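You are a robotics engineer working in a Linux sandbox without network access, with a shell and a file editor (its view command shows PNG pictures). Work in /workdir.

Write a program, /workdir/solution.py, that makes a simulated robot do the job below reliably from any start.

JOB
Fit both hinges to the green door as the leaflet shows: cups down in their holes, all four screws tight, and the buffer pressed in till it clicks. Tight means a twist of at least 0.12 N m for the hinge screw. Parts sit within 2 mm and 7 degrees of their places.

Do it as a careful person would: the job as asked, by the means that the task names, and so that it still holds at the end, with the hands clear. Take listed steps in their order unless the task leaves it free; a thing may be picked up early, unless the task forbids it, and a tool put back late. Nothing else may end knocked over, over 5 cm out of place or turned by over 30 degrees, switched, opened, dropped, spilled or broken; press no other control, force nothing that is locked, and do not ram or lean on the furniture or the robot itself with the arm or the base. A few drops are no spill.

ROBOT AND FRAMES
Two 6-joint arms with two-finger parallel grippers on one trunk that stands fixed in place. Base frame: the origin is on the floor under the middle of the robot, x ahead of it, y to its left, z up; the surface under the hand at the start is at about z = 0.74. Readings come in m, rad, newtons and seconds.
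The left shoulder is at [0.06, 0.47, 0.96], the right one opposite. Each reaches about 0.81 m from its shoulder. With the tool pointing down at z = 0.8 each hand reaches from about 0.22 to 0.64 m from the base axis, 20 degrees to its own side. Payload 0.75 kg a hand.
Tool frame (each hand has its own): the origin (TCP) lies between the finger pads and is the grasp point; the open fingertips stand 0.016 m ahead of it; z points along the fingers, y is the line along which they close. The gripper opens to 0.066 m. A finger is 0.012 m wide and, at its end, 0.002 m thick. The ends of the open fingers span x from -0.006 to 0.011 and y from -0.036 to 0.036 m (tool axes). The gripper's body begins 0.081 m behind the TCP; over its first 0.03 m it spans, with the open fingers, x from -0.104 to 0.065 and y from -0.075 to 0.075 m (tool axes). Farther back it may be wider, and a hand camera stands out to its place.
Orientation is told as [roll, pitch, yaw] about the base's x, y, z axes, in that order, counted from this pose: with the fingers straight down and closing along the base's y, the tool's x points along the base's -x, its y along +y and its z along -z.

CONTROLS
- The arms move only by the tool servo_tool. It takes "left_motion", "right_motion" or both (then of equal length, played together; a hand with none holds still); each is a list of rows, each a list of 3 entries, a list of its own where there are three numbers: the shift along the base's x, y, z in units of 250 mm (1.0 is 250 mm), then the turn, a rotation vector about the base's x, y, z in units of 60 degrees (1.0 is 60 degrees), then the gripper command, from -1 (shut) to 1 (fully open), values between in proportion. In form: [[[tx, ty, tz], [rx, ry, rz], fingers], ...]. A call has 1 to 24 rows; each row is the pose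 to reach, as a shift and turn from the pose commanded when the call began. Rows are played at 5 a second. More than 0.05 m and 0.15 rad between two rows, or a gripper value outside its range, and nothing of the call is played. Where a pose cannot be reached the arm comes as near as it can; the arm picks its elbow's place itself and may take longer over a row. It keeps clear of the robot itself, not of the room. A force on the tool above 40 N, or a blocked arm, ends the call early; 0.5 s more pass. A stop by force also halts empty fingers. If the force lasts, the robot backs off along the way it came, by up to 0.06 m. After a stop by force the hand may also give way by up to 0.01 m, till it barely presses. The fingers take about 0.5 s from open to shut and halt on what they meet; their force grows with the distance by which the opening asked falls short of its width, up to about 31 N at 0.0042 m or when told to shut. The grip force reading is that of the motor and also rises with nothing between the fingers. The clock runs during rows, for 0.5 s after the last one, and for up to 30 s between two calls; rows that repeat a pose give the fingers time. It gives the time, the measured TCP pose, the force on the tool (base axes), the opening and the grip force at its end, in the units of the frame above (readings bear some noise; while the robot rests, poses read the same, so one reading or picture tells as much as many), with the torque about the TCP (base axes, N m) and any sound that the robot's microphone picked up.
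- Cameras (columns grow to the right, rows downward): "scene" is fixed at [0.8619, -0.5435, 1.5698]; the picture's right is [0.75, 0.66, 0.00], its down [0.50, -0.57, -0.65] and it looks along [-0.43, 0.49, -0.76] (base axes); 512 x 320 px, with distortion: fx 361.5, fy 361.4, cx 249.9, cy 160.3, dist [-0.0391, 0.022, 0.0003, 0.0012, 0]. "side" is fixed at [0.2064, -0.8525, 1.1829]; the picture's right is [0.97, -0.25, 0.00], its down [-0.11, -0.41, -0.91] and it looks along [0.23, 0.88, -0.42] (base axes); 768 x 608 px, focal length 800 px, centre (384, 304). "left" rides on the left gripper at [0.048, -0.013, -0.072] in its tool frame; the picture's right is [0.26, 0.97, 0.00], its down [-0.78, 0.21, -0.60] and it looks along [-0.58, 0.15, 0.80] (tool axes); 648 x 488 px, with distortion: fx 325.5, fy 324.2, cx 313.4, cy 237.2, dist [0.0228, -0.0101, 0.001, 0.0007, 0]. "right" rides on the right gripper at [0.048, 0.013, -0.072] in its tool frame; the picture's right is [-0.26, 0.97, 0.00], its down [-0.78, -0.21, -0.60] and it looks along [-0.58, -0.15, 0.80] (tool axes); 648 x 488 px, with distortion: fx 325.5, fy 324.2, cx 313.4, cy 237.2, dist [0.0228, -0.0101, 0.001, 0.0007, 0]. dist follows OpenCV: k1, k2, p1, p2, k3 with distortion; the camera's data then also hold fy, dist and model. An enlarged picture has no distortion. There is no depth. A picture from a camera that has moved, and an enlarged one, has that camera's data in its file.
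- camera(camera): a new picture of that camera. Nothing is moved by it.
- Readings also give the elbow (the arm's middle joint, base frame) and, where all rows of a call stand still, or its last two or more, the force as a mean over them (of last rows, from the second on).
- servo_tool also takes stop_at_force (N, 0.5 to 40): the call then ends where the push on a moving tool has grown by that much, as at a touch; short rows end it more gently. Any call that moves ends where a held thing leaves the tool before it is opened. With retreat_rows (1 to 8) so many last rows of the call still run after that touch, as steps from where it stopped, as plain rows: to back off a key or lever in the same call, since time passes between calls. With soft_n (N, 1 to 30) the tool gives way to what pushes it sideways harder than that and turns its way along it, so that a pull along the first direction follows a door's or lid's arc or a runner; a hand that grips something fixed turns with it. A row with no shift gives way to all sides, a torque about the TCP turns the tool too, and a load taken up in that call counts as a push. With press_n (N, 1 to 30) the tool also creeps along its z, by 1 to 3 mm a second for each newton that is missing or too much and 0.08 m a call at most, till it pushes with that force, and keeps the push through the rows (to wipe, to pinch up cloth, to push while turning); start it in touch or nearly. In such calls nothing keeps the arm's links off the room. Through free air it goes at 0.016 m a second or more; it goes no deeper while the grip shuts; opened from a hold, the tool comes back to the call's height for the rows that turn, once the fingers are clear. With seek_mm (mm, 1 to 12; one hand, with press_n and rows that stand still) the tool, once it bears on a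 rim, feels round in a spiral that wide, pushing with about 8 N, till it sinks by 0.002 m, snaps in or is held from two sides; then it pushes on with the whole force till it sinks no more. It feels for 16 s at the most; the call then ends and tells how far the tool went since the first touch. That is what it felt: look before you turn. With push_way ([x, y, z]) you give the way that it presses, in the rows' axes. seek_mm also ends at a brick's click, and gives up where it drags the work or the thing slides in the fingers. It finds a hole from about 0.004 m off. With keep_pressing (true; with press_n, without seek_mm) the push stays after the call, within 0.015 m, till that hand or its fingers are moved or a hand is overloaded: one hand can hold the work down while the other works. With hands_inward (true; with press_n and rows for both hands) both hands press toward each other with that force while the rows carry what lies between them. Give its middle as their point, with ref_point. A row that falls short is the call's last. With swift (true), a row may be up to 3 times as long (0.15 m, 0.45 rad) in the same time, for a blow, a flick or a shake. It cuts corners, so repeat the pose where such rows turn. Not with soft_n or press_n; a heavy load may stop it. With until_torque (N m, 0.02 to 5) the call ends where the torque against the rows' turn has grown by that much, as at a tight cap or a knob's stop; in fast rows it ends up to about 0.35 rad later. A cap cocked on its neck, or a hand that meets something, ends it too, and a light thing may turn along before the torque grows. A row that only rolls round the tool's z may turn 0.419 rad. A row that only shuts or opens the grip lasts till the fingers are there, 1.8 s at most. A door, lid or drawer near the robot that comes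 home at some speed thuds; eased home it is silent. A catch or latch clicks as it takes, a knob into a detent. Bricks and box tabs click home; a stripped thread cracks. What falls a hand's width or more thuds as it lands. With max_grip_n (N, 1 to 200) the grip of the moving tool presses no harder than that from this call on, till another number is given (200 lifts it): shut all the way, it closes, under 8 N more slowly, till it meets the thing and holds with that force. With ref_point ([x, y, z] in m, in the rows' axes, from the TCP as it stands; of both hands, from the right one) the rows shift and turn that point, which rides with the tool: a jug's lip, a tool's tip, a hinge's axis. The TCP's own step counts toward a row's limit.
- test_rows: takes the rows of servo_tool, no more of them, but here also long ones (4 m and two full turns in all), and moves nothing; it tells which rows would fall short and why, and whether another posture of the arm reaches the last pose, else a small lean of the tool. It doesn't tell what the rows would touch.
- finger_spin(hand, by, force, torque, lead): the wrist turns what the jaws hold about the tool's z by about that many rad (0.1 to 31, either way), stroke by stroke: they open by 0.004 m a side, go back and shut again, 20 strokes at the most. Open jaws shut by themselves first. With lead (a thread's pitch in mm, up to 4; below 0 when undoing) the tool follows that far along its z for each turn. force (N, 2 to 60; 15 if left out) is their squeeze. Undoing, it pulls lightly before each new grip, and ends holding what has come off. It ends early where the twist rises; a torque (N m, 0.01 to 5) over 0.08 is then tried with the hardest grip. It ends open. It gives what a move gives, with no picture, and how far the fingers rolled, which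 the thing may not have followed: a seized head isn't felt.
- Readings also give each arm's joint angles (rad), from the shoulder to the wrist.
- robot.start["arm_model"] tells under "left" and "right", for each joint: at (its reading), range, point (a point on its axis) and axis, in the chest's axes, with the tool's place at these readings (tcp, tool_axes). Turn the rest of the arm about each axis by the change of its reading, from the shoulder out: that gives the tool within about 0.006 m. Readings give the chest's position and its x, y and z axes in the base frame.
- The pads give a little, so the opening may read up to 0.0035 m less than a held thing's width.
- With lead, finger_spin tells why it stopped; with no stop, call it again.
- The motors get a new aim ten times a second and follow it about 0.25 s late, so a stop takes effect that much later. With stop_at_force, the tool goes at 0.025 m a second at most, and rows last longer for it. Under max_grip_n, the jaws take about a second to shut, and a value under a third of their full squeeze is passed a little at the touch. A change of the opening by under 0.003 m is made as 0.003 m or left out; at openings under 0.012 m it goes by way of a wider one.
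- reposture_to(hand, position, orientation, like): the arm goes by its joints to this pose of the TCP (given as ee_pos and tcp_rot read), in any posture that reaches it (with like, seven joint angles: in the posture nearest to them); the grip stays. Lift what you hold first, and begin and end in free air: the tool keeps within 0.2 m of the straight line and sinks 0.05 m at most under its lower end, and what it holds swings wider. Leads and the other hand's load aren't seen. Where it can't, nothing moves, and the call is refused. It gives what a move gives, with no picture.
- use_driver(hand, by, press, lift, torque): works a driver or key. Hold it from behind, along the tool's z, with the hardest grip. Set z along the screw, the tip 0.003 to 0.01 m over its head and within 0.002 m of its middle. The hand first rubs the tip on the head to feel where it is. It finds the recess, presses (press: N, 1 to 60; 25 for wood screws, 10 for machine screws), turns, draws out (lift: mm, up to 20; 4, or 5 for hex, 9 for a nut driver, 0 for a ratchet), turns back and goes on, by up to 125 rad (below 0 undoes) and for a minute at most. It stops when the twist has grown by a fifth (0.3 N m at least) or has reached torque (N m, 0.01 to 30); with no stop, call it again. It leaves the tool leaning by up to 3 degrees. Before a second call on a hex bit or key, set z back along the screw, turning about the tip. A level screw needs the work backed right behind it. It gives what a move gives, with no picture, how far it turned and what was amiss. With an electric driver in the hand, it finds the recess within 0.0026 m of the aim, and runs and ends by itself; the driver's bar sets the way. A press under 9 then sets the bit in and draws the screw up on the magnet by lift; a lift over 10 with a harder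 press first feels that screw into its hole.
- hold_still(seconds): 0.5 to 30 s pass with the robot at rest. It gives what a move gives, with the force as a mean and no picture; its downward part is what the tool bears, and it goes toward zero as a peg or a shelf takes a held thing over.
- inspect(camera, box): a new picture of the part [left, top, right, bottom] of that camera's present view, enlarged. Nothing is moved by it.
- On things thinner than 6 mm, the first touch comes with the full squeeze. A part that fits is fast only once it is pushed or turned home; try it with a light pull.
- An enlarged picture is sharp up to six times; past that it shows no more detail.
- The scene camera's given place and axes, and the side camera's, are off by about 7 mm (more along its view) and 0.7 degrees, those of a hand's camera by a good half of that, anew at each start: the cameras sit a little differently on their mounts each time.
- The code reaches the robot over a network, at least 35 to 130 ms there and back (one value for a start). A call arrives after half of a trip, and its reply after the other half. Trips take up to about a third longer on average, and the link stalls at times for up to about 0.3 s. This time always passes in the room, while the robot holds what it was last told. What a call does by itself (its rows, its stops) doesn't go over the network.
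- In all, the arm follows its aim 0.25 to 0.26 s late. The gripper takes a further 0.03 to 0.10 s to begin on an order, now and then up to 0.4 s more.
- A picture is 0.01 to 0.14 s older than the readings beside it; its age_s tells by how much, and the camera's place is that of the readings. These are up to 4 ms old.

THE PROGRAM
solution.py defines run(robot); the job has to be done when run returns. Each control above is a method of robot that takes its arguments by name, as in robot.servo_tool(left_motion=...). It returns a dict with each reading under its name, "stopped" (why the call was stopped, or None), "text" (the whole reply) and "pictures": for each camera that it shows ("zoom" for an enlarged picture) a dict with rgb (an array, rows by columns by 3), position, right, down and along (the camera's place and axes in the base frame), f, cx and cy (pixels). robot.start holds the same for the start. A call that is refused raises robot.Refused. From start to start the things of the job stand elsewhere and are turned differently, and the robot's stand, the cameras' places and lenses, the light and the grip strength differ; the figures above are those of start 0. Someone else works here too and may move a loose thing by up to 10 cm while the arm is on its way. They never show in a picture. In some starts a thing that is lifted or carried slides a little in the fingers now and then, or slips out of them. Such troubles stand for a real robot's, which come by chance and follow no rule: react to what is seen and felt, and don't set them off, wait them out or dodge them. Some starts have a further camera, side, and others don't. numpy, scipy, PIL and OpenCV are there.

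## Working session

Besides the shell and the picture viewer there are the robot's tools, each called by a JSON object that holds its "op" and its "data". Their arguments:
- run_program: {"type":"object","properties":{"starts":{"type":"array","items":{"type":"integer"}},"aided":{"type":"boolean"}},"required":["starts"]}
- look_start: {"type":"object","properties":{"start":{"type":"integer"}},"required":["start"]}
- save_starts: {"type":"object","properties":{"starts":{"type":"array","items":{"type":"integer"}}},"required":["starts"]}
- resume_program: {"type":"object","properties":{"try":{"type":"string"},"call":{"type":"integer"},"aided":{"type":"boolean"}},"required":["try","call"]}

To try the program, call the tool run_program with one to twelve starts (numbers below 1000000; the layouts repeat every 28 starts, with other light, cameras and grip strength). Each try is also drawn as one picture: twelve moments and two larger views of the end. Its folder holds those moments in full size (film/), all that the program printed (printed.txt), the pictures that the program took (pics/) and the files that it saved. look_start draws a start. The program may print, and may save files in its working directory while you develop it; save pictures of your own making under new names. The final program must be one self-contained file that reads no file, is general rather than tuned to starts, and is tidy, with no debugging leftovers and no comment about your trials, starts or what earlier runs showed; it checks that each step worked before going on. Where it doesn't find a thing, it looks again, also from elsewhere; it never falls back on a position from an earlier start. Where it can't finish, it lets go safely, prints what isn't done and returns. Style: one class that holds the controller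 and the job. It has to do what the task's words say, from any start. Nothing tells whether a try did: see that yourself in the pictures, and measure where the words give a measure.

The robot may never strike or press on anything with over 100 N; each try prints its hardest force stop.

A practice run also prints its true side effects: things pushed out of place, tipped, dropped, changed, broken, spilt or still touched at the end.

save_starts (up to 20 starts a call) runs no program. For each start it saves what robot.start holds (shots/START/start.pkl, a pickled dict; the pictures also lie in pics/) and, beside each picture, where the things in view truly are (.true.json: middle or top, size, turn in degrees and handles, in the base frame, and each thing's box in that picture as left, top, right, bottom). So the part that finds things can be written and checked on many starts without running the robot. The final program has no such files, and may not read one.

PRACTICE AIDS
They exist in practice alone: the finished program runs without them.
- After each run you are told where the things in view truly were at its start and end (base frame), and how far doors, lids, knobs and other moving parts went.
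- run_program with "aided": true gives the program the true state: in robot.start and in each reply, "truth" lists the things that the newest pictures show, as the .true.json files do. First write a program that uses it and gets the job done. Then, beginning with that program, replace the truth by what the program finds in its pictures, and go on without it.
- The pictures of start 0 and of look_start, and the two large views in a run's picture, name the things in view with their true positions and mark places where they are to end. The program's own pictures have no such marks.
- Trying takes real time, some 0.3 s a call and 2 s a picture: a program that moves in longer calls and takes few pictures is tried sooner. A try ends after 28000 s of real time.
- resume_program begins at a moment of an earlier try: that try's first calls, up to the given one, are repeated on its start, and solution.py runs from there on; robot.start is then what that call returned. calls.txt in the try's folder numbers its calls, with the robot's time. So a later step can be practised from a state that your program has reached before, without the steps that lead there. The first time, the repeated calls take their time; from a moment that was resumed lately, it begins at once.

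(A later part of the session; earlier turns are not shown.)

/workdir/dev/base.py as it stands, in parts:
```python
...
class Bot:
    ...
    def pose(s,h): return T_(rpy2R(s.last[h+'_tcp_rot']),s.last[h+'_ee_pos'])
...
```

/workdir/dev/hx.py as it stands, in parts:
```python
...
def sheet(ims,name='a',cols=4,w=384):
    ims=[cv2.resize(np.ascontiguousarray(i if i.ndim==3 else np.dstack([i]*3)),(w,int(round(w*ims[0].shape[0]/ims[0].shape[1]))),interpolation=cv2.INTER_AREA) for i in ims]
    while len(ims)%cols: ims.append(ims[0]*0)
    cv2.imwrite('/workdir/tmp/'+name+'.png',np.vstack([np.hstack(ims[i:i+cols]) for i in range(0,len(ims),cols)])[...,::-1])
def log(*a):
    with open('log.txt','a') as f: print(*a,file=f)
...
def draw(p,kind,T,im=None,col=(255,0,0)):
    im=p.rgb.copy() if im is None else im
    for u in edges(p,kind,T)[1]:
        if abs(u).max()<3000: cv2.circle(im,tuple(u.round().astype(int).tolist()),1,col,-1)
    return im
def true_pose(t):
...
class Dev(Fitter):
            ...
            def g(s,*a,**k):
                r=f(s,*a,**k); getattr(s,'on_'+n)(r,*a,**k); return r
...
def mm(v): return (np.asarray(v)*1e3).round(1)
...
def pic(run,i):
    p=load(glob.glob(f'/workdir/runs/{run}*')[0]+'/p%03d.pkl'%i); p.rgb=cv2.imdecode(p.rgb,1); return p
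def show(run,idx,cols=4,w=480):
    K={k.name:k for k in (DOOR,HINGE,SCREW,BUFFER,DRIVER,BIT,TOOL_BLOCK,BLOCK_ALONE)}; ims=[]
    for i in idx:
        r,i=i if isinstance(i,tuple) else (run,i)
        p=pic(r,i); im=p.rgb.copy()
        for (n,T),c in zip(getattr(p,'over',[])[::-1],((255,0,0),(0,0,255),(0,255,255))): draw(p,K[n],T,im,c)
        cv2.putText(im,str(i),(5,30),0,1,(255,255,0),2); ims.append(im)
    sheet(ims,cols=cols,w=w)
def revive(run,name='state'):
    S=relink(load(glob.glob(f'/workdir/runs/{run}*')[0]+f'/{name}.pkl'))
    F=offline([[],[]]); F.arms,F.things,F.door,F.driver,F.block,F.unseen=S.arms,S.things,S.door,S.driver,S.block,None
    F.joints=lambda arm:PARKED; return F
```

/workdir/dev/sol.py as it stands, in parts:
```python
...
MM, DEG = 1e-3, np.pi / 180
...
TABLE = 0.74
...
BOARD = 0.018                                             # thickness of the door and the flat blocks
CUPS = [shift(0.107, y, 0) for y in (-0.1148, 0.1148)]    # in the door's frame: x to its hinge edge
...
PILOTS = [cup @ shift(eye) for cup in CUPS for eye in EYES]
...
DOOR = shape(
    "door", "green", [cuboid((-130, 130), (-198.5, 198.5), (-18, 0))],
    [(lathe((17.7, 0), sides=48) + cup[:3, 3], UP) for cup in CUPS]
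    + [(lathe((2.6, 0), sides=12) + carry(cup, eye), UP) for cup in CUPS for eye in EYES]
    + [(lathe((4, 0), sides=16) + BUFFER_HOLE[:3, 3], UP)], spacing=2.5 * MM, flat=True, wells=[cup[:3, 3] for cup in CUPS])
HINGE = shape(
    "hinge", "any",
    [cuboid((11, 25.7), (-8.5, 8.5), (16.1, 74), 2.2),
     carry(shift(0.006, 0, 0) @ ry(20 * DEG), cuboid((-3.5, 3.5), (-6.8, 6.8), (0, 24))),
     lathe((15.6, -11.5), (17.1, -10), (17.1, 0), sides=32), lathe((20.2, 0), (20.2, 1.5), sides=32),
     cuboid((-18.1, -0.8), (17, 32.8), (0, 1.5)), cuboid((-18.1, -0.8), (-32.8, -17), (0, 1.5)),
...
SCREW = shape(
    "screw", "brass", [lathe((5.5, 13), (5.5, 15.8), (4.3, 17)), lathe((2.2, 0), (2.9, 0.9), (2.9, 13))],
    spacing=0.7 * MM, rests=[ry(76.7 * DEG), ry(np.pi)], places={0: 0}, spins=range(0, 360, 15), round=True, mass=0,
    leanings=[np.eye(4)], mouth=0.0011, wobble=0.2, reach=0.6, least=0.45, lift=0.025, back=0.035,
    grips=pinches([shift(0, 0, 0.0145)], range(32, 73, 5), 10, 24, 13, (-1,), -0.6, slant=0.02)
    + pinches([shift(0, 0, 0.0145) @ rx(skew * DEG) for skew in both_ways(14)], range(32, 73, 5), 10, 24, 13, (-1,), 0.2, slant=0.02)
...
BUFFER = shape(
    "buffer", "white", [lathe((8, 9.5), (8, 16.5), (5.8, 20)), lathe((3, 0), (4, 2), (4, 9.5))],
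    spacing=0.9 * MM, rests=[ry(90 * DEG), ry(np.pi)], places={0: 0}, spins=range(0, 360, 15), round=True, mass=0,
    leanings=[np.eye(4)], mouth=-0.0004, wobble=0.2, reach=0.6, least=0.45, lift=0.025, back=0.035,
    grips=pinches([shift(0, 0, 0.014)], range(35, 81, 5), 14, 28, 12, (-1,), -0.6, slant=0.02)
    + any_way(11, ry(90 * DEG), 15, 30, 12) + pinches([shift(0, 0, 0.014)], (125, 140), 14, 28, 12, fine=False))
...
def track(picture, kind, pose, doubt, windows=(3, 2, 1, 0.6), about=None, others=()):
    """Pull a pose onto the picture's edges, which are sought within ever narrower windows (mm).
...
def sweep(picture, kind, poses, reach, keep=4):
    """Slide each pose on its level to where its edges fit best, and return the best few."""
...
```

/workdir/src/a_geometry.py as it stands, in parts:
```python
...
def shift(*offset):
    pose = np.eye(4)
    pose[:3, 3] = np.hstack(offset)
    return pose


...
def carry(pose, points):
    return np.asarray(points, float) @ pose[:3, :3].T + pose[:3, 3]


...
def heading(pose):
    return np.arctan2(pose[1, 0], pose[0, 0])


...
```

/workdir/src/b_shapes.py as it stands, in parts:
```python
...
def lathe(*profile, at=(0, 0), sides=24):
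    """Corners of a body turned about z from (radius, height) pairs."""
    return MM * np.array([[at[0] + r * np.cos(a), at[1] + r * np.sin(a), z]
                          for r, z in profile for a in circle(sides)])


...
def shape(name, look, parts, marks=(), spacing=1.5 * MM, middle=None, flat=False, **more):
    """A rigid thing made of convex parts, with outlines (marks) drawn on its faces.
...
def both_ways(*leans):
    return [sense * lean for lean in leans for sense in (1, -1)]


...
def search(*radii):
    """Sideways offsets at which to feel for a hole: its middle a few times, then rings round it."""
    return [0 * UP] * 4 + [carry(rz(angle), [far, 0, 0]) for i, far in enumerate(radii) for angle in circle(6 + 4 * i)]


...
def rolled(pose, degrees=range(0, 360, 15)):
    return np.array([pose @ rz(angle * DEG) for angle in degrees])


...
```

```bash
cd /workdir; awk '$1>=155 && $1<=247' runs/045_start12/log.txt | cut -c1-170 | grep -v 'door True'
```

```text
155 seated True 0.76 [ 0.2 -0.6  1.2] [ 0.8  1.  -0.2] [([0.615, -0.066, 0.789], -90.0, 0), ([0.615, 0.165, 0.789], -89.0, 0), ([0.505, 0.05, 0.749], -90.0, 0)]
155 STEP set screw 3 stand t=408 real=345
155 grip screw right rough z [ 0.97  0.   -0.23] x [-0.2  0.  -1. ] q [0.7 0.5 1.7 0.  0.9 1.5]
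160 refine screw True 0.73 pic 38
162    dab [ 1.9 -0.1 -0.3] deep 0 
163    dab [-0.9 -0.3 -0.6] deep 0 
164    dab [-0.5  0.9 -2.8] deep 0.002 
165    shut w 9.6
167 hold True 0.59 w 9.6 [-0.2  0.2  0.3] [-0.6 -0.  -2.6] pic 39
170 hold True 0.52 w 9.6 [ 0.5 -0.6 -0.3] [-0.4  0.1 -2.5] pic 40
172    dab [ 1.1  0.9 -0.5] deep 0 
173    dab [-0.5 -1.9 -0.4] deep 0.003 
177 refine screw True 0.59 pic 41
177 set down
177 grip screw left fine z [ 0.53  0.   -0.85] x [-0.8  0.  -0.5] q [0.8 0.8 1.4 1.1 0.7 1.5]
182 refine screw True 0.66 pic 42
184    dab [-0.1  0.  -2.2] deep 0 
185    dab [0.  0.7 0.3] deep 0 
186    dab [ 1.2 -0.9  1. ] deep 0.002 
187    dab [ 1.3 -1.4  0.9] deep 0.002 
188    dab [-0.3  0.6  1. ] deep 0.002 
189    shut w 9.6
191 hold True 0.59 w 9.6 [-0.5 -3.1  0.4] [ 0.3 -0.1  0.8] pic 43
194 hold True 0.75 w 9.6 [-1.3 -4.4  0.8] [ 0.4 -0.2  0.9] pic 44
197    dab [-1.1 -0.9 -2.6] deep 0 
198    dab [ 0.1  2.5 -1.1] deep 0 
199    dab [-2.5  2.4 -2.6] deep 0 
200 hold True 0.72 w 9.6 [-1.2 -4.5  0.8] [ 0.3 -0.2  1. ] pic 46
200 tip [-1.2  2.5  4. ] ([0.603, 0.144, 0.77], 5)
201    dab [ 4.1 -1.6  2.8] deep 0.0015 
202 hold True 0.71 w 9.6 [-1.3 -4.5  1. ] [ 0.3 -0.3  1. ] pic 47
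202 tip [ 4.6 -1.7  2.8] ([0.608, 0.139, 0.769], 4)
203    dab [-2.2 -1.5  1.1] deep 0.0015 
204 hold True 0.77 w 9.6 [-1.2 -2.8  0.9] [ 0.3 -0.4  1. ] pic 48
204 tip [-2.2 -1.9  1.4] ([0.601, 0.139, 0.769], 6)
205    dab [ 1.1 -0.4  2.1] deep 0.0015 
206 hold True 0.83 w 9.6 [-0.8 -0.6  0.7] [ 0.1 -0.4  0.9] pic 49
206 tip [ 1.5 -0.5  2.4] ([0.605, 0.141, 0.769], 4)
207    dab [0.9 1.3 1.3] deep 0.0015 
208 hold False 0.28 w 9.6 [-0.8 -0.6  0.7] [ 0.1 -0.4  0.9] pic 50
208 tip [ 1.  -0.6  1.2] ([0.605, 0.143, 0.774], 29)
209    bear 6 sank 3.7 [-4.1  0.4 -2.5] F [0.6, -1.3, -0.6]
210 hold False 0.27 w 9.6 [-0.8 -0.6  0.7] [ 0.1 -0.4  0.9] pic 51
210 tip [-2.3 -0.2 -2.4] ([0.602, 0.143, 0.77], 28)
214 stands False 0.24 [-1.  -0.2] [ -0.    0.1 -11.2] ([0.599, 0.141, 0.763], 82) pic 52
214 STEP see whether a screw is in its hole look_again t=519 real=462
217 stands False 0.26 [-1.3 -0.2] [ -0.    0.1 -11.2] ([0.599, 0.141, 0.763], 82) pic 53
219 stands False 0.29 [-1.4 -0.1] [ -0.    0.1 -11.2] ([0.599, 0.141, 0.763], 82) pic 54
219 STEP set screw 3 stand t=525 real=469
221 examine screw [603. 148. 761.] True 0.76
221 grip screw left fine z [ 0.67  0.   -0.74] x [-0.7  0.  -0.7] q [ 0.7  0.8  1.3 -0.7  0.7 -1.9]
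225 refine screw True 0.79 pic 56
227    dab [-0.  -0.1 -1.5] deep 0 
228    dab [0.7 0.3 0.1] deep 0 
229    dab [ 0.7 -0.   0.3] deep 0.002 
230    shut w 9.6
232 hold True 0.55 w 9.6 [ 0.4 -0.7 -0.3] [-0.7 -0.2 -0.5] pic 57
236 hold True 0.62 w 9.6 [-0.6 -0.9  0.6] [-0.8 -0.3 -0.3] pic 58
239    dab [-0.2  0.8 -1.8] deep 0 
240    dab [-0.1  0.  -0.4] deep 0 
241 hold True 0.59 w 9.6 [-1.4 -1.4  1.4] [-0.9 -0.4 -0.2] pic 60
241 tip [0.9 0.3 6.7] ([0.607, 0.143, 0.773], 6)
242    dab [-1.2 -0.  -0.7] deep 0.0015 
243 hold True 0.51 w 9.6 [-1.8 -1.1  1.7] [-1.1 -0.4 -0.2] pic 61
243 tip [ 0.1  0.2 -0.7] ([0.605, 0.143, 0.766], 0)
247 stands True 0.88 [-0.3  1.1] [ 0.   0.  -0.7] ([0.605, 0.143, 0.766], 0) pic 62
247 STEP set screw 4 stand t=582 real=526
247 grip screw right rough z [0.99 0.   0.12] x [ 0.1  0.  -1. ] q [ 0.5  0.8  1.3 -0.4  0.9  1.3]
```

```bash
cd /workdir; cat > tmp/q9.py <<'E'
import sys,re; sys.path.insert(0,'/workdir/dev')
from hx import *
ims=[]
for run in ('045_start31','044_start29','044_start37'):
    L=open(glob.glob(f'runs/{run}*')[0]+'/log.txt').read().split('\n')
    idx=[int(l.split()[-1]) for l in L if ' hold ' in l and re.search(r'w 1[3-5]\.\d',l)]
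    for i in idx[:8]:
        try: p=pic(run,i)
        except Exception as e: continue
        T=[T for n,T in p.over if n=='buffer']
        if not T: continue
        T=T[0]; p.blinds=[]; p.cache={}; out=[]
        for look in ('white','any'):
            K=Record(**{**vars(BUFFER),'look':look})
            f=track(p,K,T,[0.1,0.1,0.1,0.002,0.002,0.002],np.array([4,3,2,1.3,.8,.6])*.6)
            tr=[true_pose(t)[1] for t in p.truth if 'buffer' in t['name']]
            out.append((look,round(f.score,2),mm(carry(f.pose,K.middle)-carry(tr[0],K.middle)).tolist() if tr else None,round(np.degrees(np.arccos(f.pose[2,2]))),[t['tilt'] for t in p.truth if 'buffer' in t['name']]))
        print(run,i,out); ims.append(draw(p,K,f.pose))
sheet(ims[:20],cols=5,w=320)
E
python tmp/q9.py
```

```text
045_start31 132 [('white', np.float64(0.42), [-8.2, -0.4, -1.2], 88, [89]), ('any', np.float64(0.7), [-7.9, -0.4, -0.9], 88, [89])]
045_start31 133 [('white', np.float64(0.22), [-10.1, -0.3, -1.9], 91, [92]), ('any', np.float64(0.74), [-9.7, -0.3, -1.4], 91, [92])]
045_start31 136 [('white', np.float64(0.07), [-8.1, -0.2, -1.0], 89, [89]), ('any', np.float64(0.85), [-8.6, -0.2, -0.5], 89, [89])]
045_start31 137 [('white', np.float64(0.16), [-7.3, -0.1, -1.7], 90, [90]), ('any', np.float64(0.9), [-8.9, 0.1, -0.5], 90, [90])]
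045_start31 140 [('white', np.float64(0.34), [-8.9, -0.3, 0.8], 88, [90]), ('any', np.float64(0.94), [-9.1, -0.1, 0.6], 88, [90])]
045_start31 141 [('white', np.float64(0.41), [-8.5, 0.3, 0.3], 91, [92]), ('any', np.float64(0.95), [-8.9, 0.6, -0.0], 90, [92])]
045_start31 145 [('white', np.float64(0.36), [-7.8, -0.2, 1.0], 88, [90]), ('any', np.float64(0.92), [-8.3, 0.3, 0.7], 88, [90])]
045_start31 146 [('white', np.float64(0.34), [-8.2, -0.3, 0.7], 90, [91]), ('any', np.float64(0.96), [-8.8, 0.2, 0.4], 90, [91])]
044_start29 108 [('white', np.float64(0.78), [-2.6, 0.3, -0.7], 94, [90]), ('any', np.float64(0.78), [-2.6, 0.3, -0.7], 94, [90])]
044_start29 109 [('white', np.float64(0.4), [-1.4, -0.8, -0.0], 4, [3]), ('any', np.float64(0.77), [-0.9, -1.7, -0.0], 3, [3])]
044_start29 112 [('white', np.float64(0.28), [-1.9, -1.0, 0.6], 1, [1]), ('any', np.float64(0.83), [-1.8, -1.9, 0.5], 0, [1])]
044_start29 114 [('white', np.float64(0.21), [-1.3, -0.3, 0.7], 1, [0]), ('any', np.float64(0.68), [-0.3, -0.7, 0.1], 2, [0])]
044_start29 115 [('white', np.float64(0.23), [-1.0, -1.6, 0.2], 2, [1]), ('any', np.float64(0.72), [-0.1, -1.5, -0.1], 3, [1])]
044_start29 116 [('white', np.float64(0.2), [-2.4, -0.6, 1.3], 3, [0]), ('any', np.float64(0.52), [-1.2, -1.2, 0.2], 4, [0])]
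044_start37 148 [('white', np.float64(0.53), [-0.9, 3.0, 0.5], 92, [90]), ('any', np.float64(0.87), [-1.2, 3.2, 1.0], 91, [90])]
044_start37 149 [('white', np.float64(0.22), [-1.5, 3.8, 0.6], 1, [2]), ('any', np.float64(0.89), [-1.8, 3.4, 0.6], 1, [2])]
044_start37 151 [('white', np.float64(0.29), [-0.7, 3.7, 0.5], 3, [2]), ('any', np.float64(0.72), [-0.6, 3.5, 0.2], 1, [2])]
044_start37 152 [('white', np.float64(0.33), [-0.9, 3.8, 0.5], 2, [1]), ('any', np.float64(0.73), [-0.8, 3.7, 0.3], 1, [1])]
044_start37 153 [('white', np.float64(0.39), [-1.6, 3.4, 0.4], 0, [0]), ('any', np.float64(0.62), [-1.5, 3.4, 0.4], 0, [0])]
```

View /workdir/tmp/a.png

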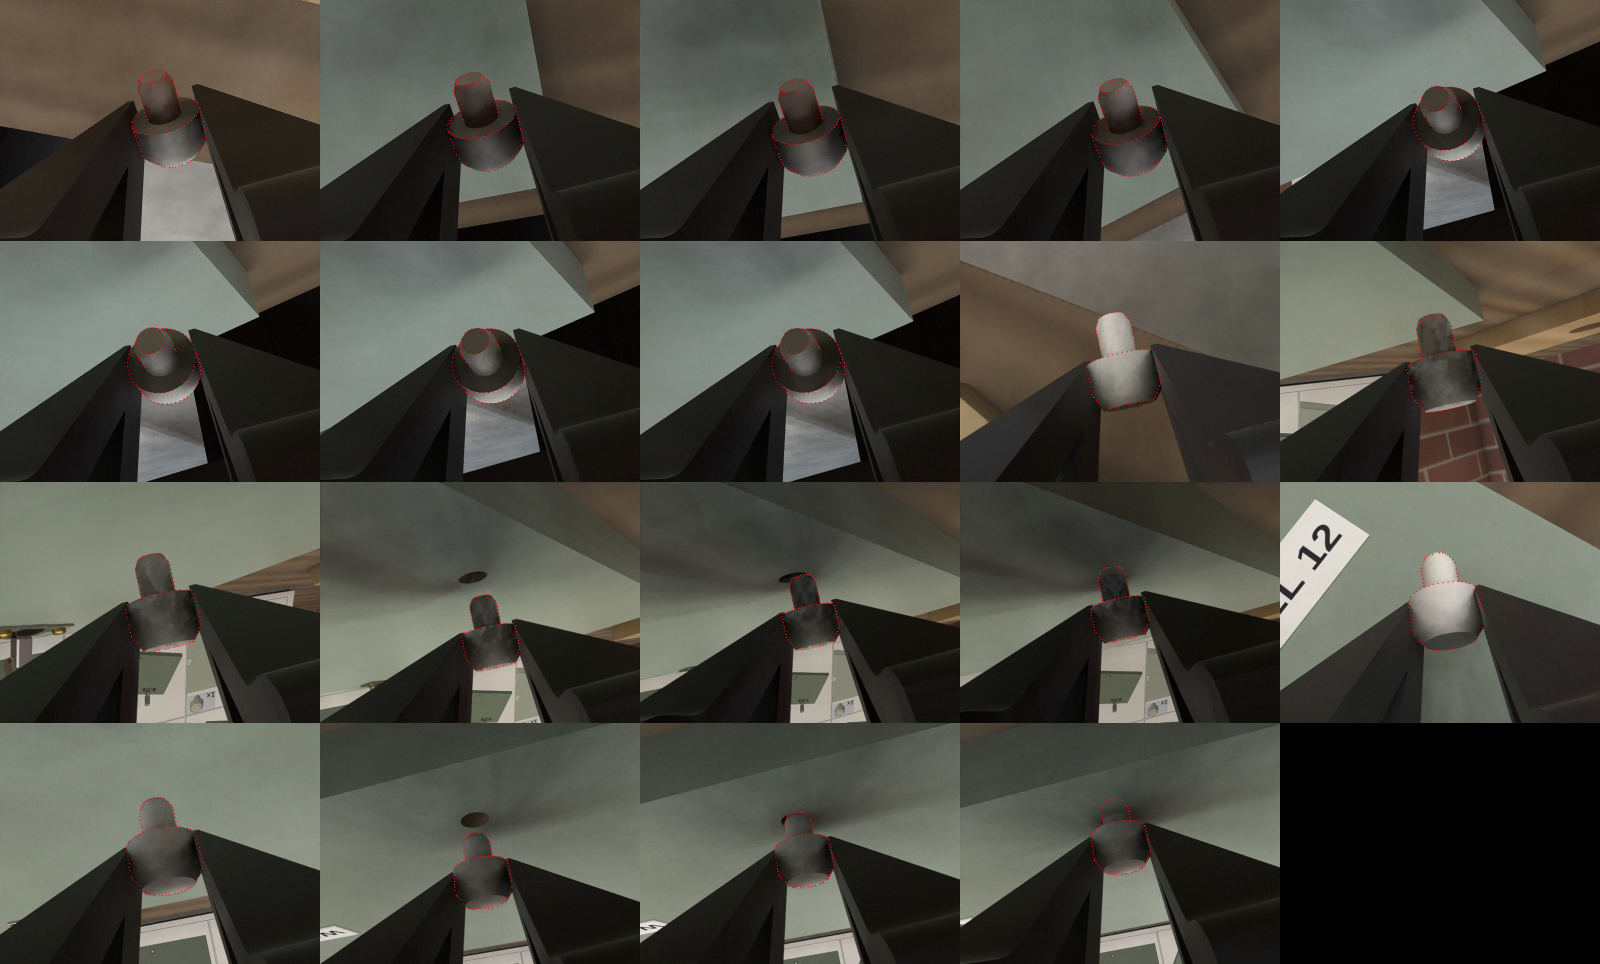

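```bash
cd /workdir; awk '$1>=478 && $1<=506' runs/045_start4/log.txt | grep -v ' dab' | cut -c1-170;  awk '$1>=568' runs/045_start4/log.txt | grep -v ' dab' | cut -c1-170; awk '$1>=196 && $1<=283' runs/045_start4/log.txt | grep 'tip\|stands\|FAIL\|STEP\|door' | cut -c1-150
```

```text
478 STEP tighten screw 3 drive t=1036 real=1063
480 hold True 0.81 w 41.6 [0.8 5.8 0.6] [-2.3  0.4  0.6] pic 112
482 hold True 0.76 w 41.6 [1.  6.  0.6] [-2.7  0.3  0.8] pic 113
486 aim False bit 0.82 screw 0.31 [-2.1 -0.1 17.9] pic 114
486 FAIL the screw is not seen under the bit
487 STEP find the door find_door t=1048 real=1077
491 door True 0.81 [495.8  -1.1] -1.43 pic 115
491 STEP see whether a screw is in its hole look_again t=1064 real=1093
494 hold True 0.74 w 41.6 [0.8 6.2 0.6] [-3.   0.4  0.7] pic 116
501 refine driver True 0.59 pic 117
501 set down
503 door True 0.51 [500.   -3.1] 0.06 pic 118
503 stands False 0.37 [ 0.2 -1.1] [ -0.2  -0.  -12.1] ([0.596, 0.086, 0.763], 83) pic 118
506 door True 0.46 [499.1  -4.2] 0.70 pic 119
506 stands False 0.37 [ 0.  -1.4] [ -0.2  -0.  -11.8] ([0.596, 0.086, 0.763], 83) pic 119
506 STEP set screw 3 stand t=1099 real=1128
568 FAIL the right arm was stopped: stopped in row 7 (right hand): the arm was blocked; the commanded pose is now the measured one
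569 STEP tighten screw 3 drive t=1227 real=1276
572 take_aim False
573 hold True 0.64 w 41.6 [-0.7  8.7 -0.3] [-1.1  0.3  0.9] pic 133
575 hold True 0.72 w 41.6 [-0.7  9.  -0.2] [-1.7  0.3  1.2] pic 134
579 aim False bit 0.80 screw 0.38 [ 0.2  1.9 19. ] pic 135
579 FAIL the screw is not seen under the bit
580 STEP find the door stow_driver t=1246 real=1297
582 hold True 0.78 w 41.6 [-0.4  9.3 -0. ] [-2.   0.5  1.1] pic 136
592 refine driver True 0.71 pic 138
592 STEP find the door park t=1266 real=1320
592 STEP find the door park t=1266 real=1320
END ['find the door', 'see whether a screw is in its hole', 'tighten screw 3', 'tighten screw 4', 'set the buffer', 'press the buffer in'] 594 calls real 1326 1275.4
196 door True 1.00 [498.1   5.1] -0.11 pic 44
196 STEP set screw 3 stand t=490 real=423
241 door True 0.42 [504.8   7.1] -0.47 pic 52
246 door False 0.39 [504.8   7.1] -0.47 pic 53
246 door True 0.64 [501.    3.2] -1.07 pic 53
246 tip [2.5 3.5 7.1] ([0.605, 0.092, 0.774], 0)
248 door True 0.67 [500.2   2.7] -1.11 pic 54
248 tip [ 3.4 -0.6  1.4] ([0.606, 0.088, 0.769], 0)
250 door True 0.54 [499.7   2.8] -0.94 pic 55
250 tip [ 3.  -1.1 -0. ] ([0.605, 0.088, 0.767], 14)
252 door False 0.36 [499.7   2.8] -0.94 pic 56
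252 door False 0.27 [499.7   2.8] -0.94 pic 56
252 tip [-0.5 -0.7  1.3] ([0.602, 0.088, 0.769], 12)
254 door False 0.36 [499.7   2.8] -0.94 pic 57
254 door False 0.26 [499.7   2.8] -0.94 pic 57
254 tip [ 1.3 -0.7  0.8] ([0.602, 0.088, 0.769], 11)
254 FAIL the hole is not where it was
255 STEP find the door find_door t=616 real=551
259 door True 0.76 [499.3   1.1] 0.23 pic 58
259 STEP set screw 3 stand t=630 real=566
264 door True 0.48 [500.6   1.6] -0.01 pic 60
269 door True 0.46 [500.7   2. ] -0.06 pic 61
269 tip [ 0.3 -0.4  6.2] ([0.599, 0.088, 0.774], 7)
271 door False 0.35 [500.7   2. ] -0.06 pic 62
271 door False 0.31 [500.7   2. ] -0.06 pic 62
271 tip [ 2.2  1.  -1.7] ([0.599, 0.089, 0.767], 5)
275 door True 0.41 [500.3   2.3] -0.58 pic 63
275 stands True 0.88 [-0.5 -0.5] [-0.1  0.7 -1.3] ([0.598, 0.089, 0.767], 1) pic 63
275 STEP find the door find_door t=661 real=609
283 door True 0.81 [499.7   1. ] 0.23 pic 65
283 door True 0.75 [499.5   1. ] 0.20 pic 65
283 STEP set screw 4 stand t=681 real=626
```

```bash
cd /workdir; python - <<'E'
import sys; sys.path.insert(0,'/workdir/dev')
from hx import *
show('045_start4',[52,53,55,56,61,62,63,114,118],cols=3,w=533)
E
```

```text
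(no output)
```

View /workdir/tmp/a.png

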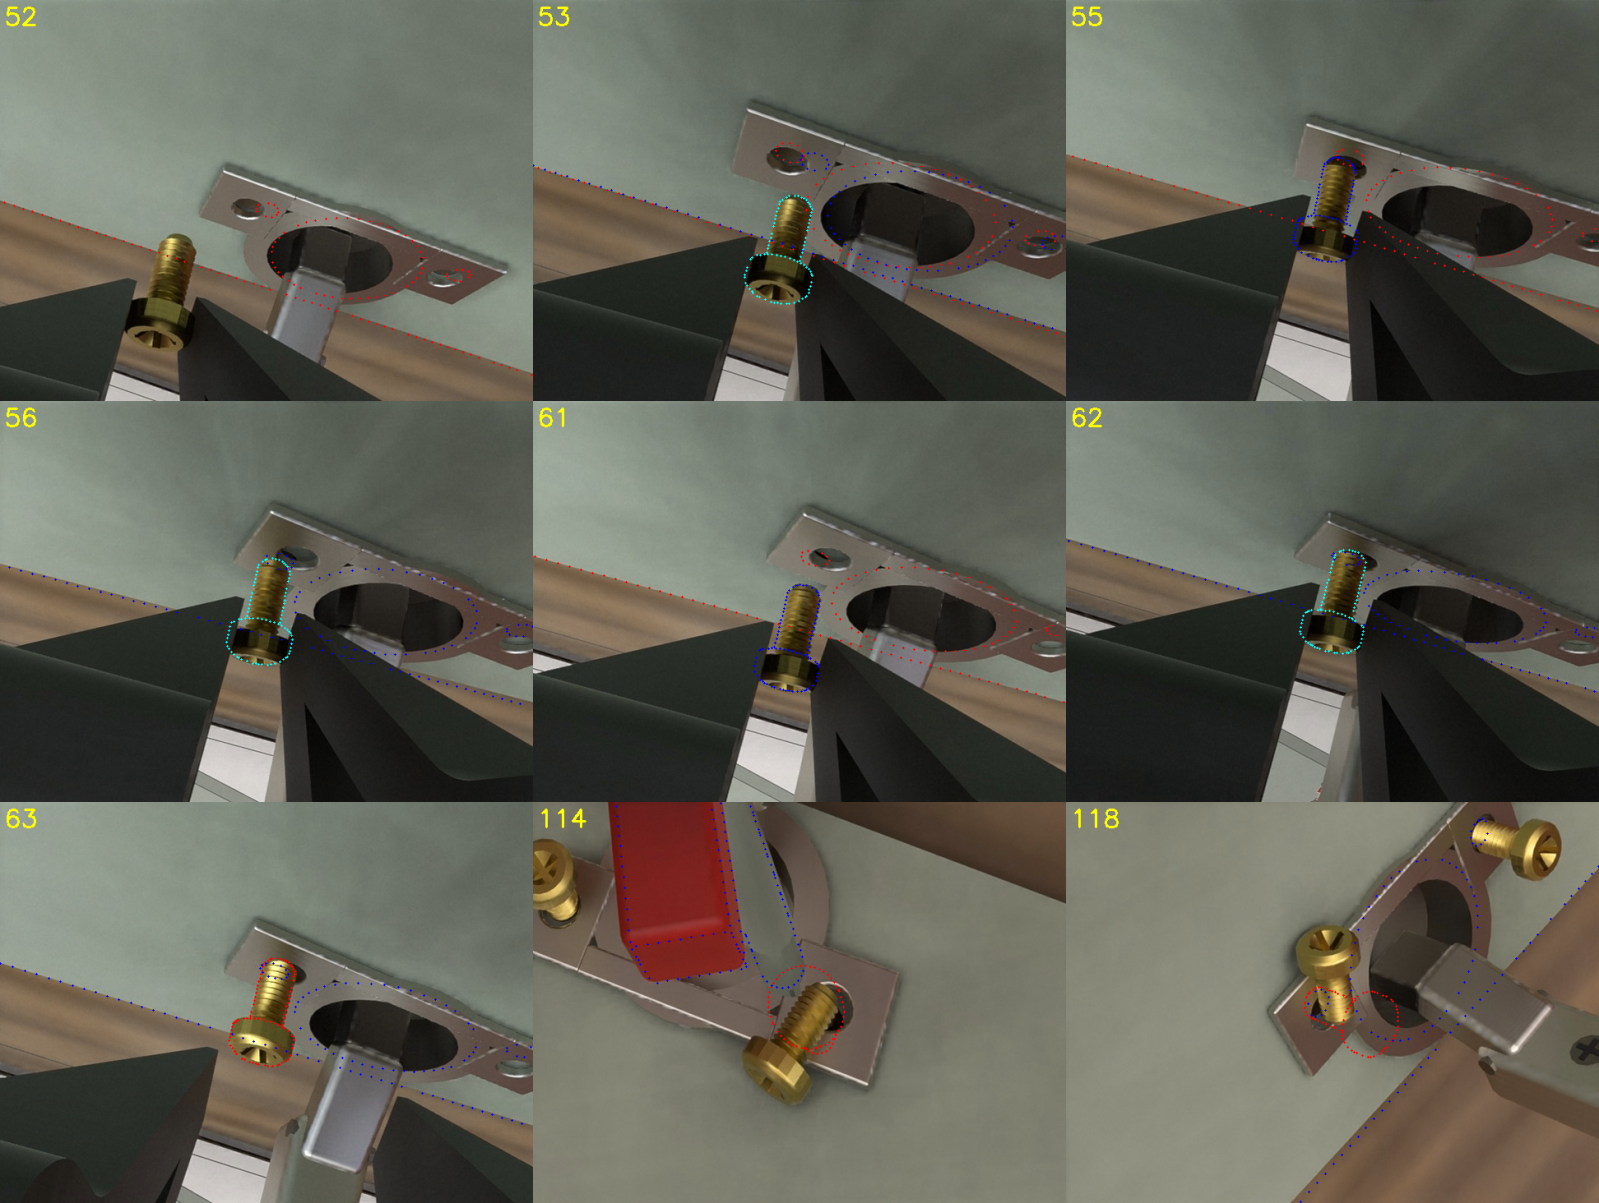

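```bash
cd /workdir; cat > tmp/q10.py <<'E'
import sys,re; sys.path.insert(0,'/workdir/dev')
from hx import *
run='045_start4'; F=revive(run); ims=[]
hinges=[t.seat for t in F.things if t.kind is HINGE and t.seat is not None]
print([np.r_[mm(h[:2,3]),heading(h)/DEG] for h in hinges])
whole = shape("door", "any", DOOR.parts + [carry(seat, part) for seat in hinges for part in HINGE.parts],
    DOOR.marks + [(carry(seat, line), up) for seat in hinges for line, up in HINGE.marks], 0.001, flat=True)
for i in (52,53,55,56,61,63):
    p=pic(run,i); T=[T for n,T in p.over if n=='door'][-1]; others=[(SCREW,T) for n,T in p.over if n=='screw'][-1:]
    place=carry(T,PILOTS[2][:3,3]); res=[]
    t0=time.time()
    for dy in (-4,-2,0,2,4):
        f=track(p,whole,shift(0,dy*MM,0)@T,np.r_[1e-4,1e-4,.012,.004,.004,.0008],[2,1.2,.7],shift(place),others); res.append(f)
    print(i,[(round(f.score,2),mm(carry(f.pose,PILOTS[2][:3,3])-place).tolist()) for f in res],time.time()-t0)
    f=max(res,key=lambda f:f.score); ims.append(draw(p,whole,f.pose))
sheet(ims,cols=3,w=640)
E
python tmp/q10.py
```

```text
[array([107.  , 114.8 ,  -0.96]), array([ 107.  , -114.8 ,   -0.04])]
52 [(np.float64(0.5), [-1.4, -4.5, 0.7]), (np.float64(0.61), [0.9, -3.1, -0.7]), (np.float64(0.47), [1.6, 0.8, -1.1]), (np.float64(0.44), [1.7, 2.2, -1.1]), (np.float64(0.43), [1.9, 4.3, -1.2])] 0.19334769248962402
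53 [(np.float64(0.38), [0.8, -4.0, -0.5]), (np.float64(0.67), [-0.3, -0.1, 0.2]), (np.float64(0.66), [-0.3, -0.1, 0.1]), (np.float64(0.65), [-0.1, 0.0, 0.0]), (np.float64(0.36), [1.0, 3.6, -0.5])] 0.19098234176635742
55 [(np.float64(0.34), [0.5, -4.2, -0.2]), (np.float64(0.48), [0.6, -0.3, -0.2]), (np.float64(0.56), [0.0, -0.0, 0.1]), (np.float64(0.59), [0.2, 0.1, -0.1]), (np.float64(0.35), [0.8, 4.0, -0.3])] 0.18708467483520508
56 [(np.float64(0.2), [-0.8, -4.2, 0.2]), (np.float64(0.21), [-0.2, -1.6, -0.1]), (np.float64(0.25), [-0.6, 0.3, -0.1]), (np.float64(0.24), [-0.1, 1.8, -0.1]), (np.float64(0.25), [0.0, 3.4, -0.1])] 0.18749523162841797
61 [(np.float64(0.29), [-0.2, -3.5, 0.1]), (np.float64(0.48), [-0.1, -0.1, 0.0]), (np.float64(0.49), [-0.0, 0.0, 0.0]), (np.float64(0.44), [0.1, 0.4, -0.1]), (np.float64(0.32), [-0.8, 3.1, 0.3])] 0.19214749336242676
63 [(np.float64(0.27), [-1.2, -3.5, 0.5]), (np.float64(0.29), [-0.2, -1.0, 0.2]), (np.float64(0.44), [-0.6, -0.1, 0.2]), (np.float64(0.36), [0.1, 0.9, -0.1]), (np.float64(0.28), [0.1, 2.6, -0.1])] 0.18959379196166992
```

View /workdir/tmp/a.png

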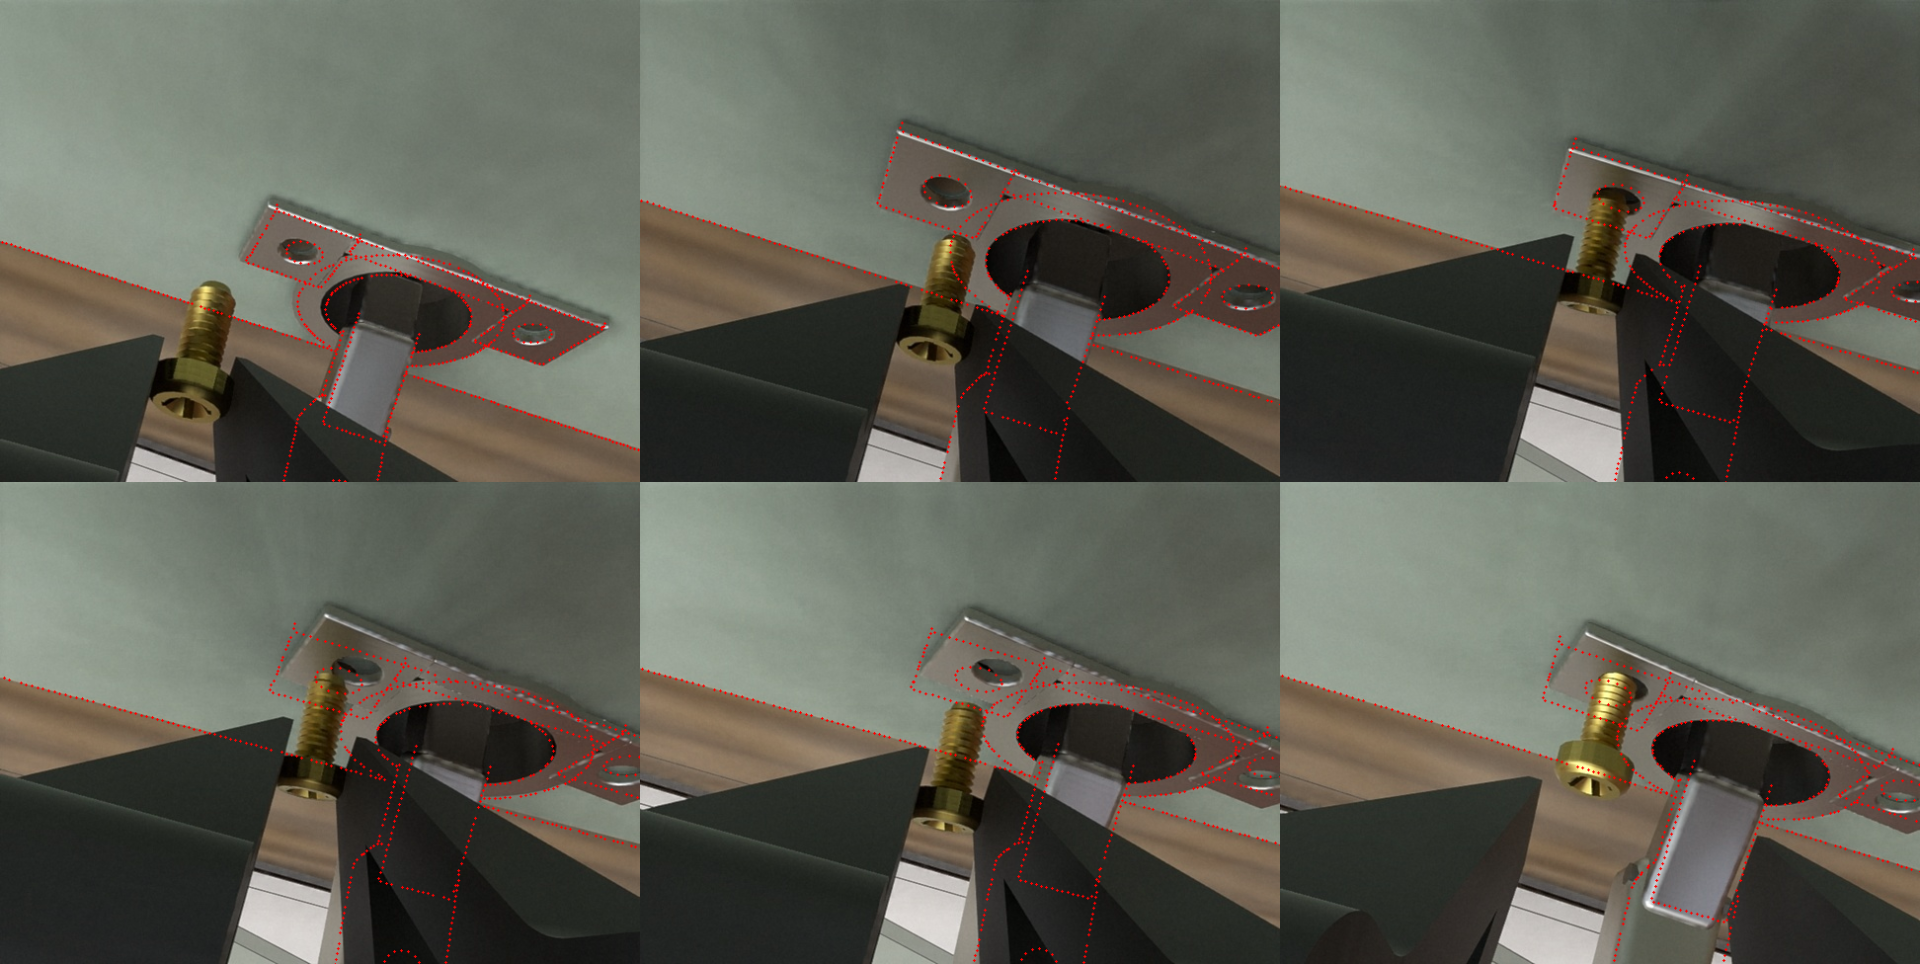

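```bash
cd /workdir
cat > tmp/q11.py <<'E'
import sys,re; sys.path.insert(0,'/workdir/dev')
from hx import *
FL=shape("flange","any",HINGE.parts,HINGE.marks,0.8*MM,flat=True)
RIM=Record(planes=[ConvexHull(carry(shift(-0.005, 0, 0), lathe((36, -2), (36, 4)))).equations])
ims=[]
for run in sys.argv[1:]:
  L=open(glob.glob(f'runs/{run}*')[0]+'/log.txt').read().split('\n')
  idx=sorted({int(l.split()[-1]) for l in L if ' door ' in l and 'pic' in l})
  for i in idx:
    try: p=pic(run,i)
    except Exception: continue
    if p.point is None or not any(n=='screw' for n,_ in getattr(p,'over',[])): continue
    T=[T for n,T in p.over if n=='door'][-1]; others=[(SCREW,T) for n,T in p.over if n=='screw'][-1:]
    cup=min(CUPS,key=lambda c:norm((T@c)[:3,3]-p.point)); H=shift(0,0,TABLE+BOARD-T[2,3])@T@cup
    if norm(H[:3,3]-p.point)>.05: continue
    t0=time.time()
    gs=sweep(p,FL,rolled(H,both_ways(0,4,8,12)[1:]),0.008,3)+[H]
    fits=[track(p,FL,g,[.003,.003,.05,.002,.002,.0008],(2,1.2,.7),g,others+[(DOOR,T@shift(0,0,-.002))]) for g in gs]
    f=max(fits,key=lambda f:f.score)
    D=shift((f.pose-T@cup)[:3,3])@T
    d=track(p,DOOR,D,[1e-4,1e-4,.012,.0005,.0005,1e-4],(3,2,1.2,.7),f.pose,others+[(HINGE,f.pose),(RIM,f.pose)])
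    th=[t for t in p.truth if t['name']=='concealed hinge']; td=[t['yaw'] for t in p.truth if t['name']=='wall unit door']
    th=min(th,key=lambda t:norm(np.array(t['centre'])-f.pose[:3,3]))['yaw']+90 if th else None
    print(run[4:],i,' '.join('%.2f'%g.score for g in fits),'hinge %.1f'%(heading(f.pose)/DEG),th,'door %.1f'%(heading(d.pose)/DEG),[y+90 for y in td],'%.2f'%d.score,d.count,mm((f.pose-H)[:3,3]),'%.1fs'%(time.time()-t0))
    ims.append(draw(p,FL,f.pose))
sheet(ims[:12],cols=4,w=480)
E
python tmp/q11.py 045_start4
```

```text
start4 53 0.21 0.17 0.31 0.69 hinge -1.3 -1.0 door -1.2 [0.0] 0.53 14 [-0.2 -0.1  0.3] 0.2s
start4 54 0.53 0.67 0.65 0.71 hinge -1.8 -1.0 door -1.1 [0.0] 0.00 0 [-0.2 -0.   0.5] 0.2s
start4 55 0.29 0.29 0.24 0.66 hinge -0.4 0.0 door -0.9 [0.0] 0.00 0 [-0.3  0.   0.6] 0.2s
start4 56 0.13 0.19 0.16 0.38 hinge -5.8 -10.0 door -0.9 [0.0] 0.00 0 [-0.7  0.4  0.1] 0.2s
start4 57 0.28 0.15 0.29 0.42 hinge -5.6 -10.0 door -0.9 [0.0] 0.00 0 [-0.6  0.4  0.1] 0.2s
start4 61 0.17 0.27 0.18 0.41 hinge -3.5 -11.0 door -0.1 [0.0] 0.73 18 [-0.   0.   0.1] 0.2s
start4 62 0.29 0.27 0.44 0.39 hinge -5.0 -10.0 door -0.1 [0.0] 0.00 0 [-2.8  0.8  0.3] 0.2s
start4 63 0.63 0.66 0.16 0.41 hinge -10.3 -10.0 door -0.7 [0.0] 0.57 15 [-0.8 -0.1  0. ] 0.2s
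start4 74 0.21 0.15 0.17 0.23 hinge -1.0 -10.0 door 0.4 [0.0] 0.00 0 [0.4 0.5 0.1] 0.2s
start4 75 0.15 0.15 0.24 0.39 hinge -2.1 -10.0 door 1.6 [0.0] 0.00 0 [-0.3 -0.4 -0.1] 0.2s
start4 76 0.14 0.15 0.04 0.43 hinge -2.3 -10.0 door 1.8 [0.0] 0.00 0 [-0.2 -0.5 -0.1] 0.2s
start4 77 0.22 0.14 0.03 0.41 hinge -2.5 -10.0 door 1.9 [0.0] 0.00 0 [-0.3 -0.6 -0. ] 0.2s
start4 78 0.09 0.22 0.10 0.78 hinge 0.3 0.0 door 1.8 [0.0] 0.00 0 [ 0.1 -0.4  0.2] 0.2s
start4 79 0.19 0.23 0.17 0.52 hinge -0.0 0.0 door 0.7 [0.0] 0.65 12 [ 0.1 -0.1  0.2] 0.2s
start4 88 0.22 0.12 0.15 0.51 hinge -0.2 0.0 door -0.3 [0.0] 0.68 13 [-0.1 -0.1 -0.2] 0.2s
start4 89 0.21 0.13 0.15 0.55 hinge -0.6 -1.0 door -0.8 [-1.0] 0.68 13 [-0.3  0.1 -0.4] 0.2s
start4 90 0.17 0.10 0.14 0.45 hinge -0.7 -1.0 door -0.6 [-1.0] 0.68 13 [-0.   0.4 -0.5] 0.2s
start4 91 0.25 0.15 0.39 0.48 hinge -0.7 -1.0 door -0.6 [-1.0] 0.68 13 [ 0.   0.4 -0.4] 0.2s
start4 92 0.18 0.11 0.17 0.47 hinge -0.4 0.0 door -1.1 [-1.0] 0.74 14 [-0.2  0.4 -0.4] 0.2s
start4 93 0.13 0.23 0.21 0.49 hinge 0.6 2.0 door -2.5 [-1.0] 0.00 0 [-0.7 -0.3 -0. ] 0.2s
start4 94 0.55 0.62 0.39 0.56 hinge 0.1 0.0 door -1.4 [-1.0] 0.68 13 [ 0.6  0.6 -0.5] 0.2s
start4 99 0.36 0.28 0.65 0.63 hinge -0.8 0.0 door -0.8 [-1.0] 0.62 16 [-0.5  0.   0. ] 0.2s
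start4 100 0.34 0.57 0.54 0.61 hinge -0.2 -2.0 door -0.4 [-1.0] 0.46 12 [ 0.   0.  -0.5] 0.2s
start4 101 0.15 0.27 0.23 0.62 hinge -0.5 -1.0 door -0.3 [-1.0] 0.00 0 [ 0.2 -0.   0.2] 0.2s
start4 102 0.64 0.31 0.33 0.63 hinge -0.3 -1.0 door -0.3 [-1.0] 0.74 19 [-0.4  0.1  0.3] 0.2s
start4 118 0.58 0.38 0.57 0.58 hinge 1.6 2.0 door 0.0 [-2.0] 0.38 7 [ 0.7  0.3 -0.9] 0.2s
start4 119 0.58 0.57 0.34 0.55 hinge 1.3 2.0 door 0.5 [-2.0] 0.05 1 [ 0.7  0.6 -0.6] 0.2s
start4 125 0.50 0.18 0.19 0.71 hinge 0.9 2.0 door -1.1 [-2.0] 0.00 0 [-0.4 -0.2  0.1] 0.2s
start4 126 0.33 0.32 0.21 0.68 hinge 0.6 2.0 door -0.9 [-2.0] 0.00 0 [-0.2  0.2  0.2] 0.2s
start4 127 0.62 0.26 0.26 0.68 hinge -0.3 0.0 door -0.4 [-2.0] 0.00 0 [-0.1 -0.   0.5] 0.2s
```

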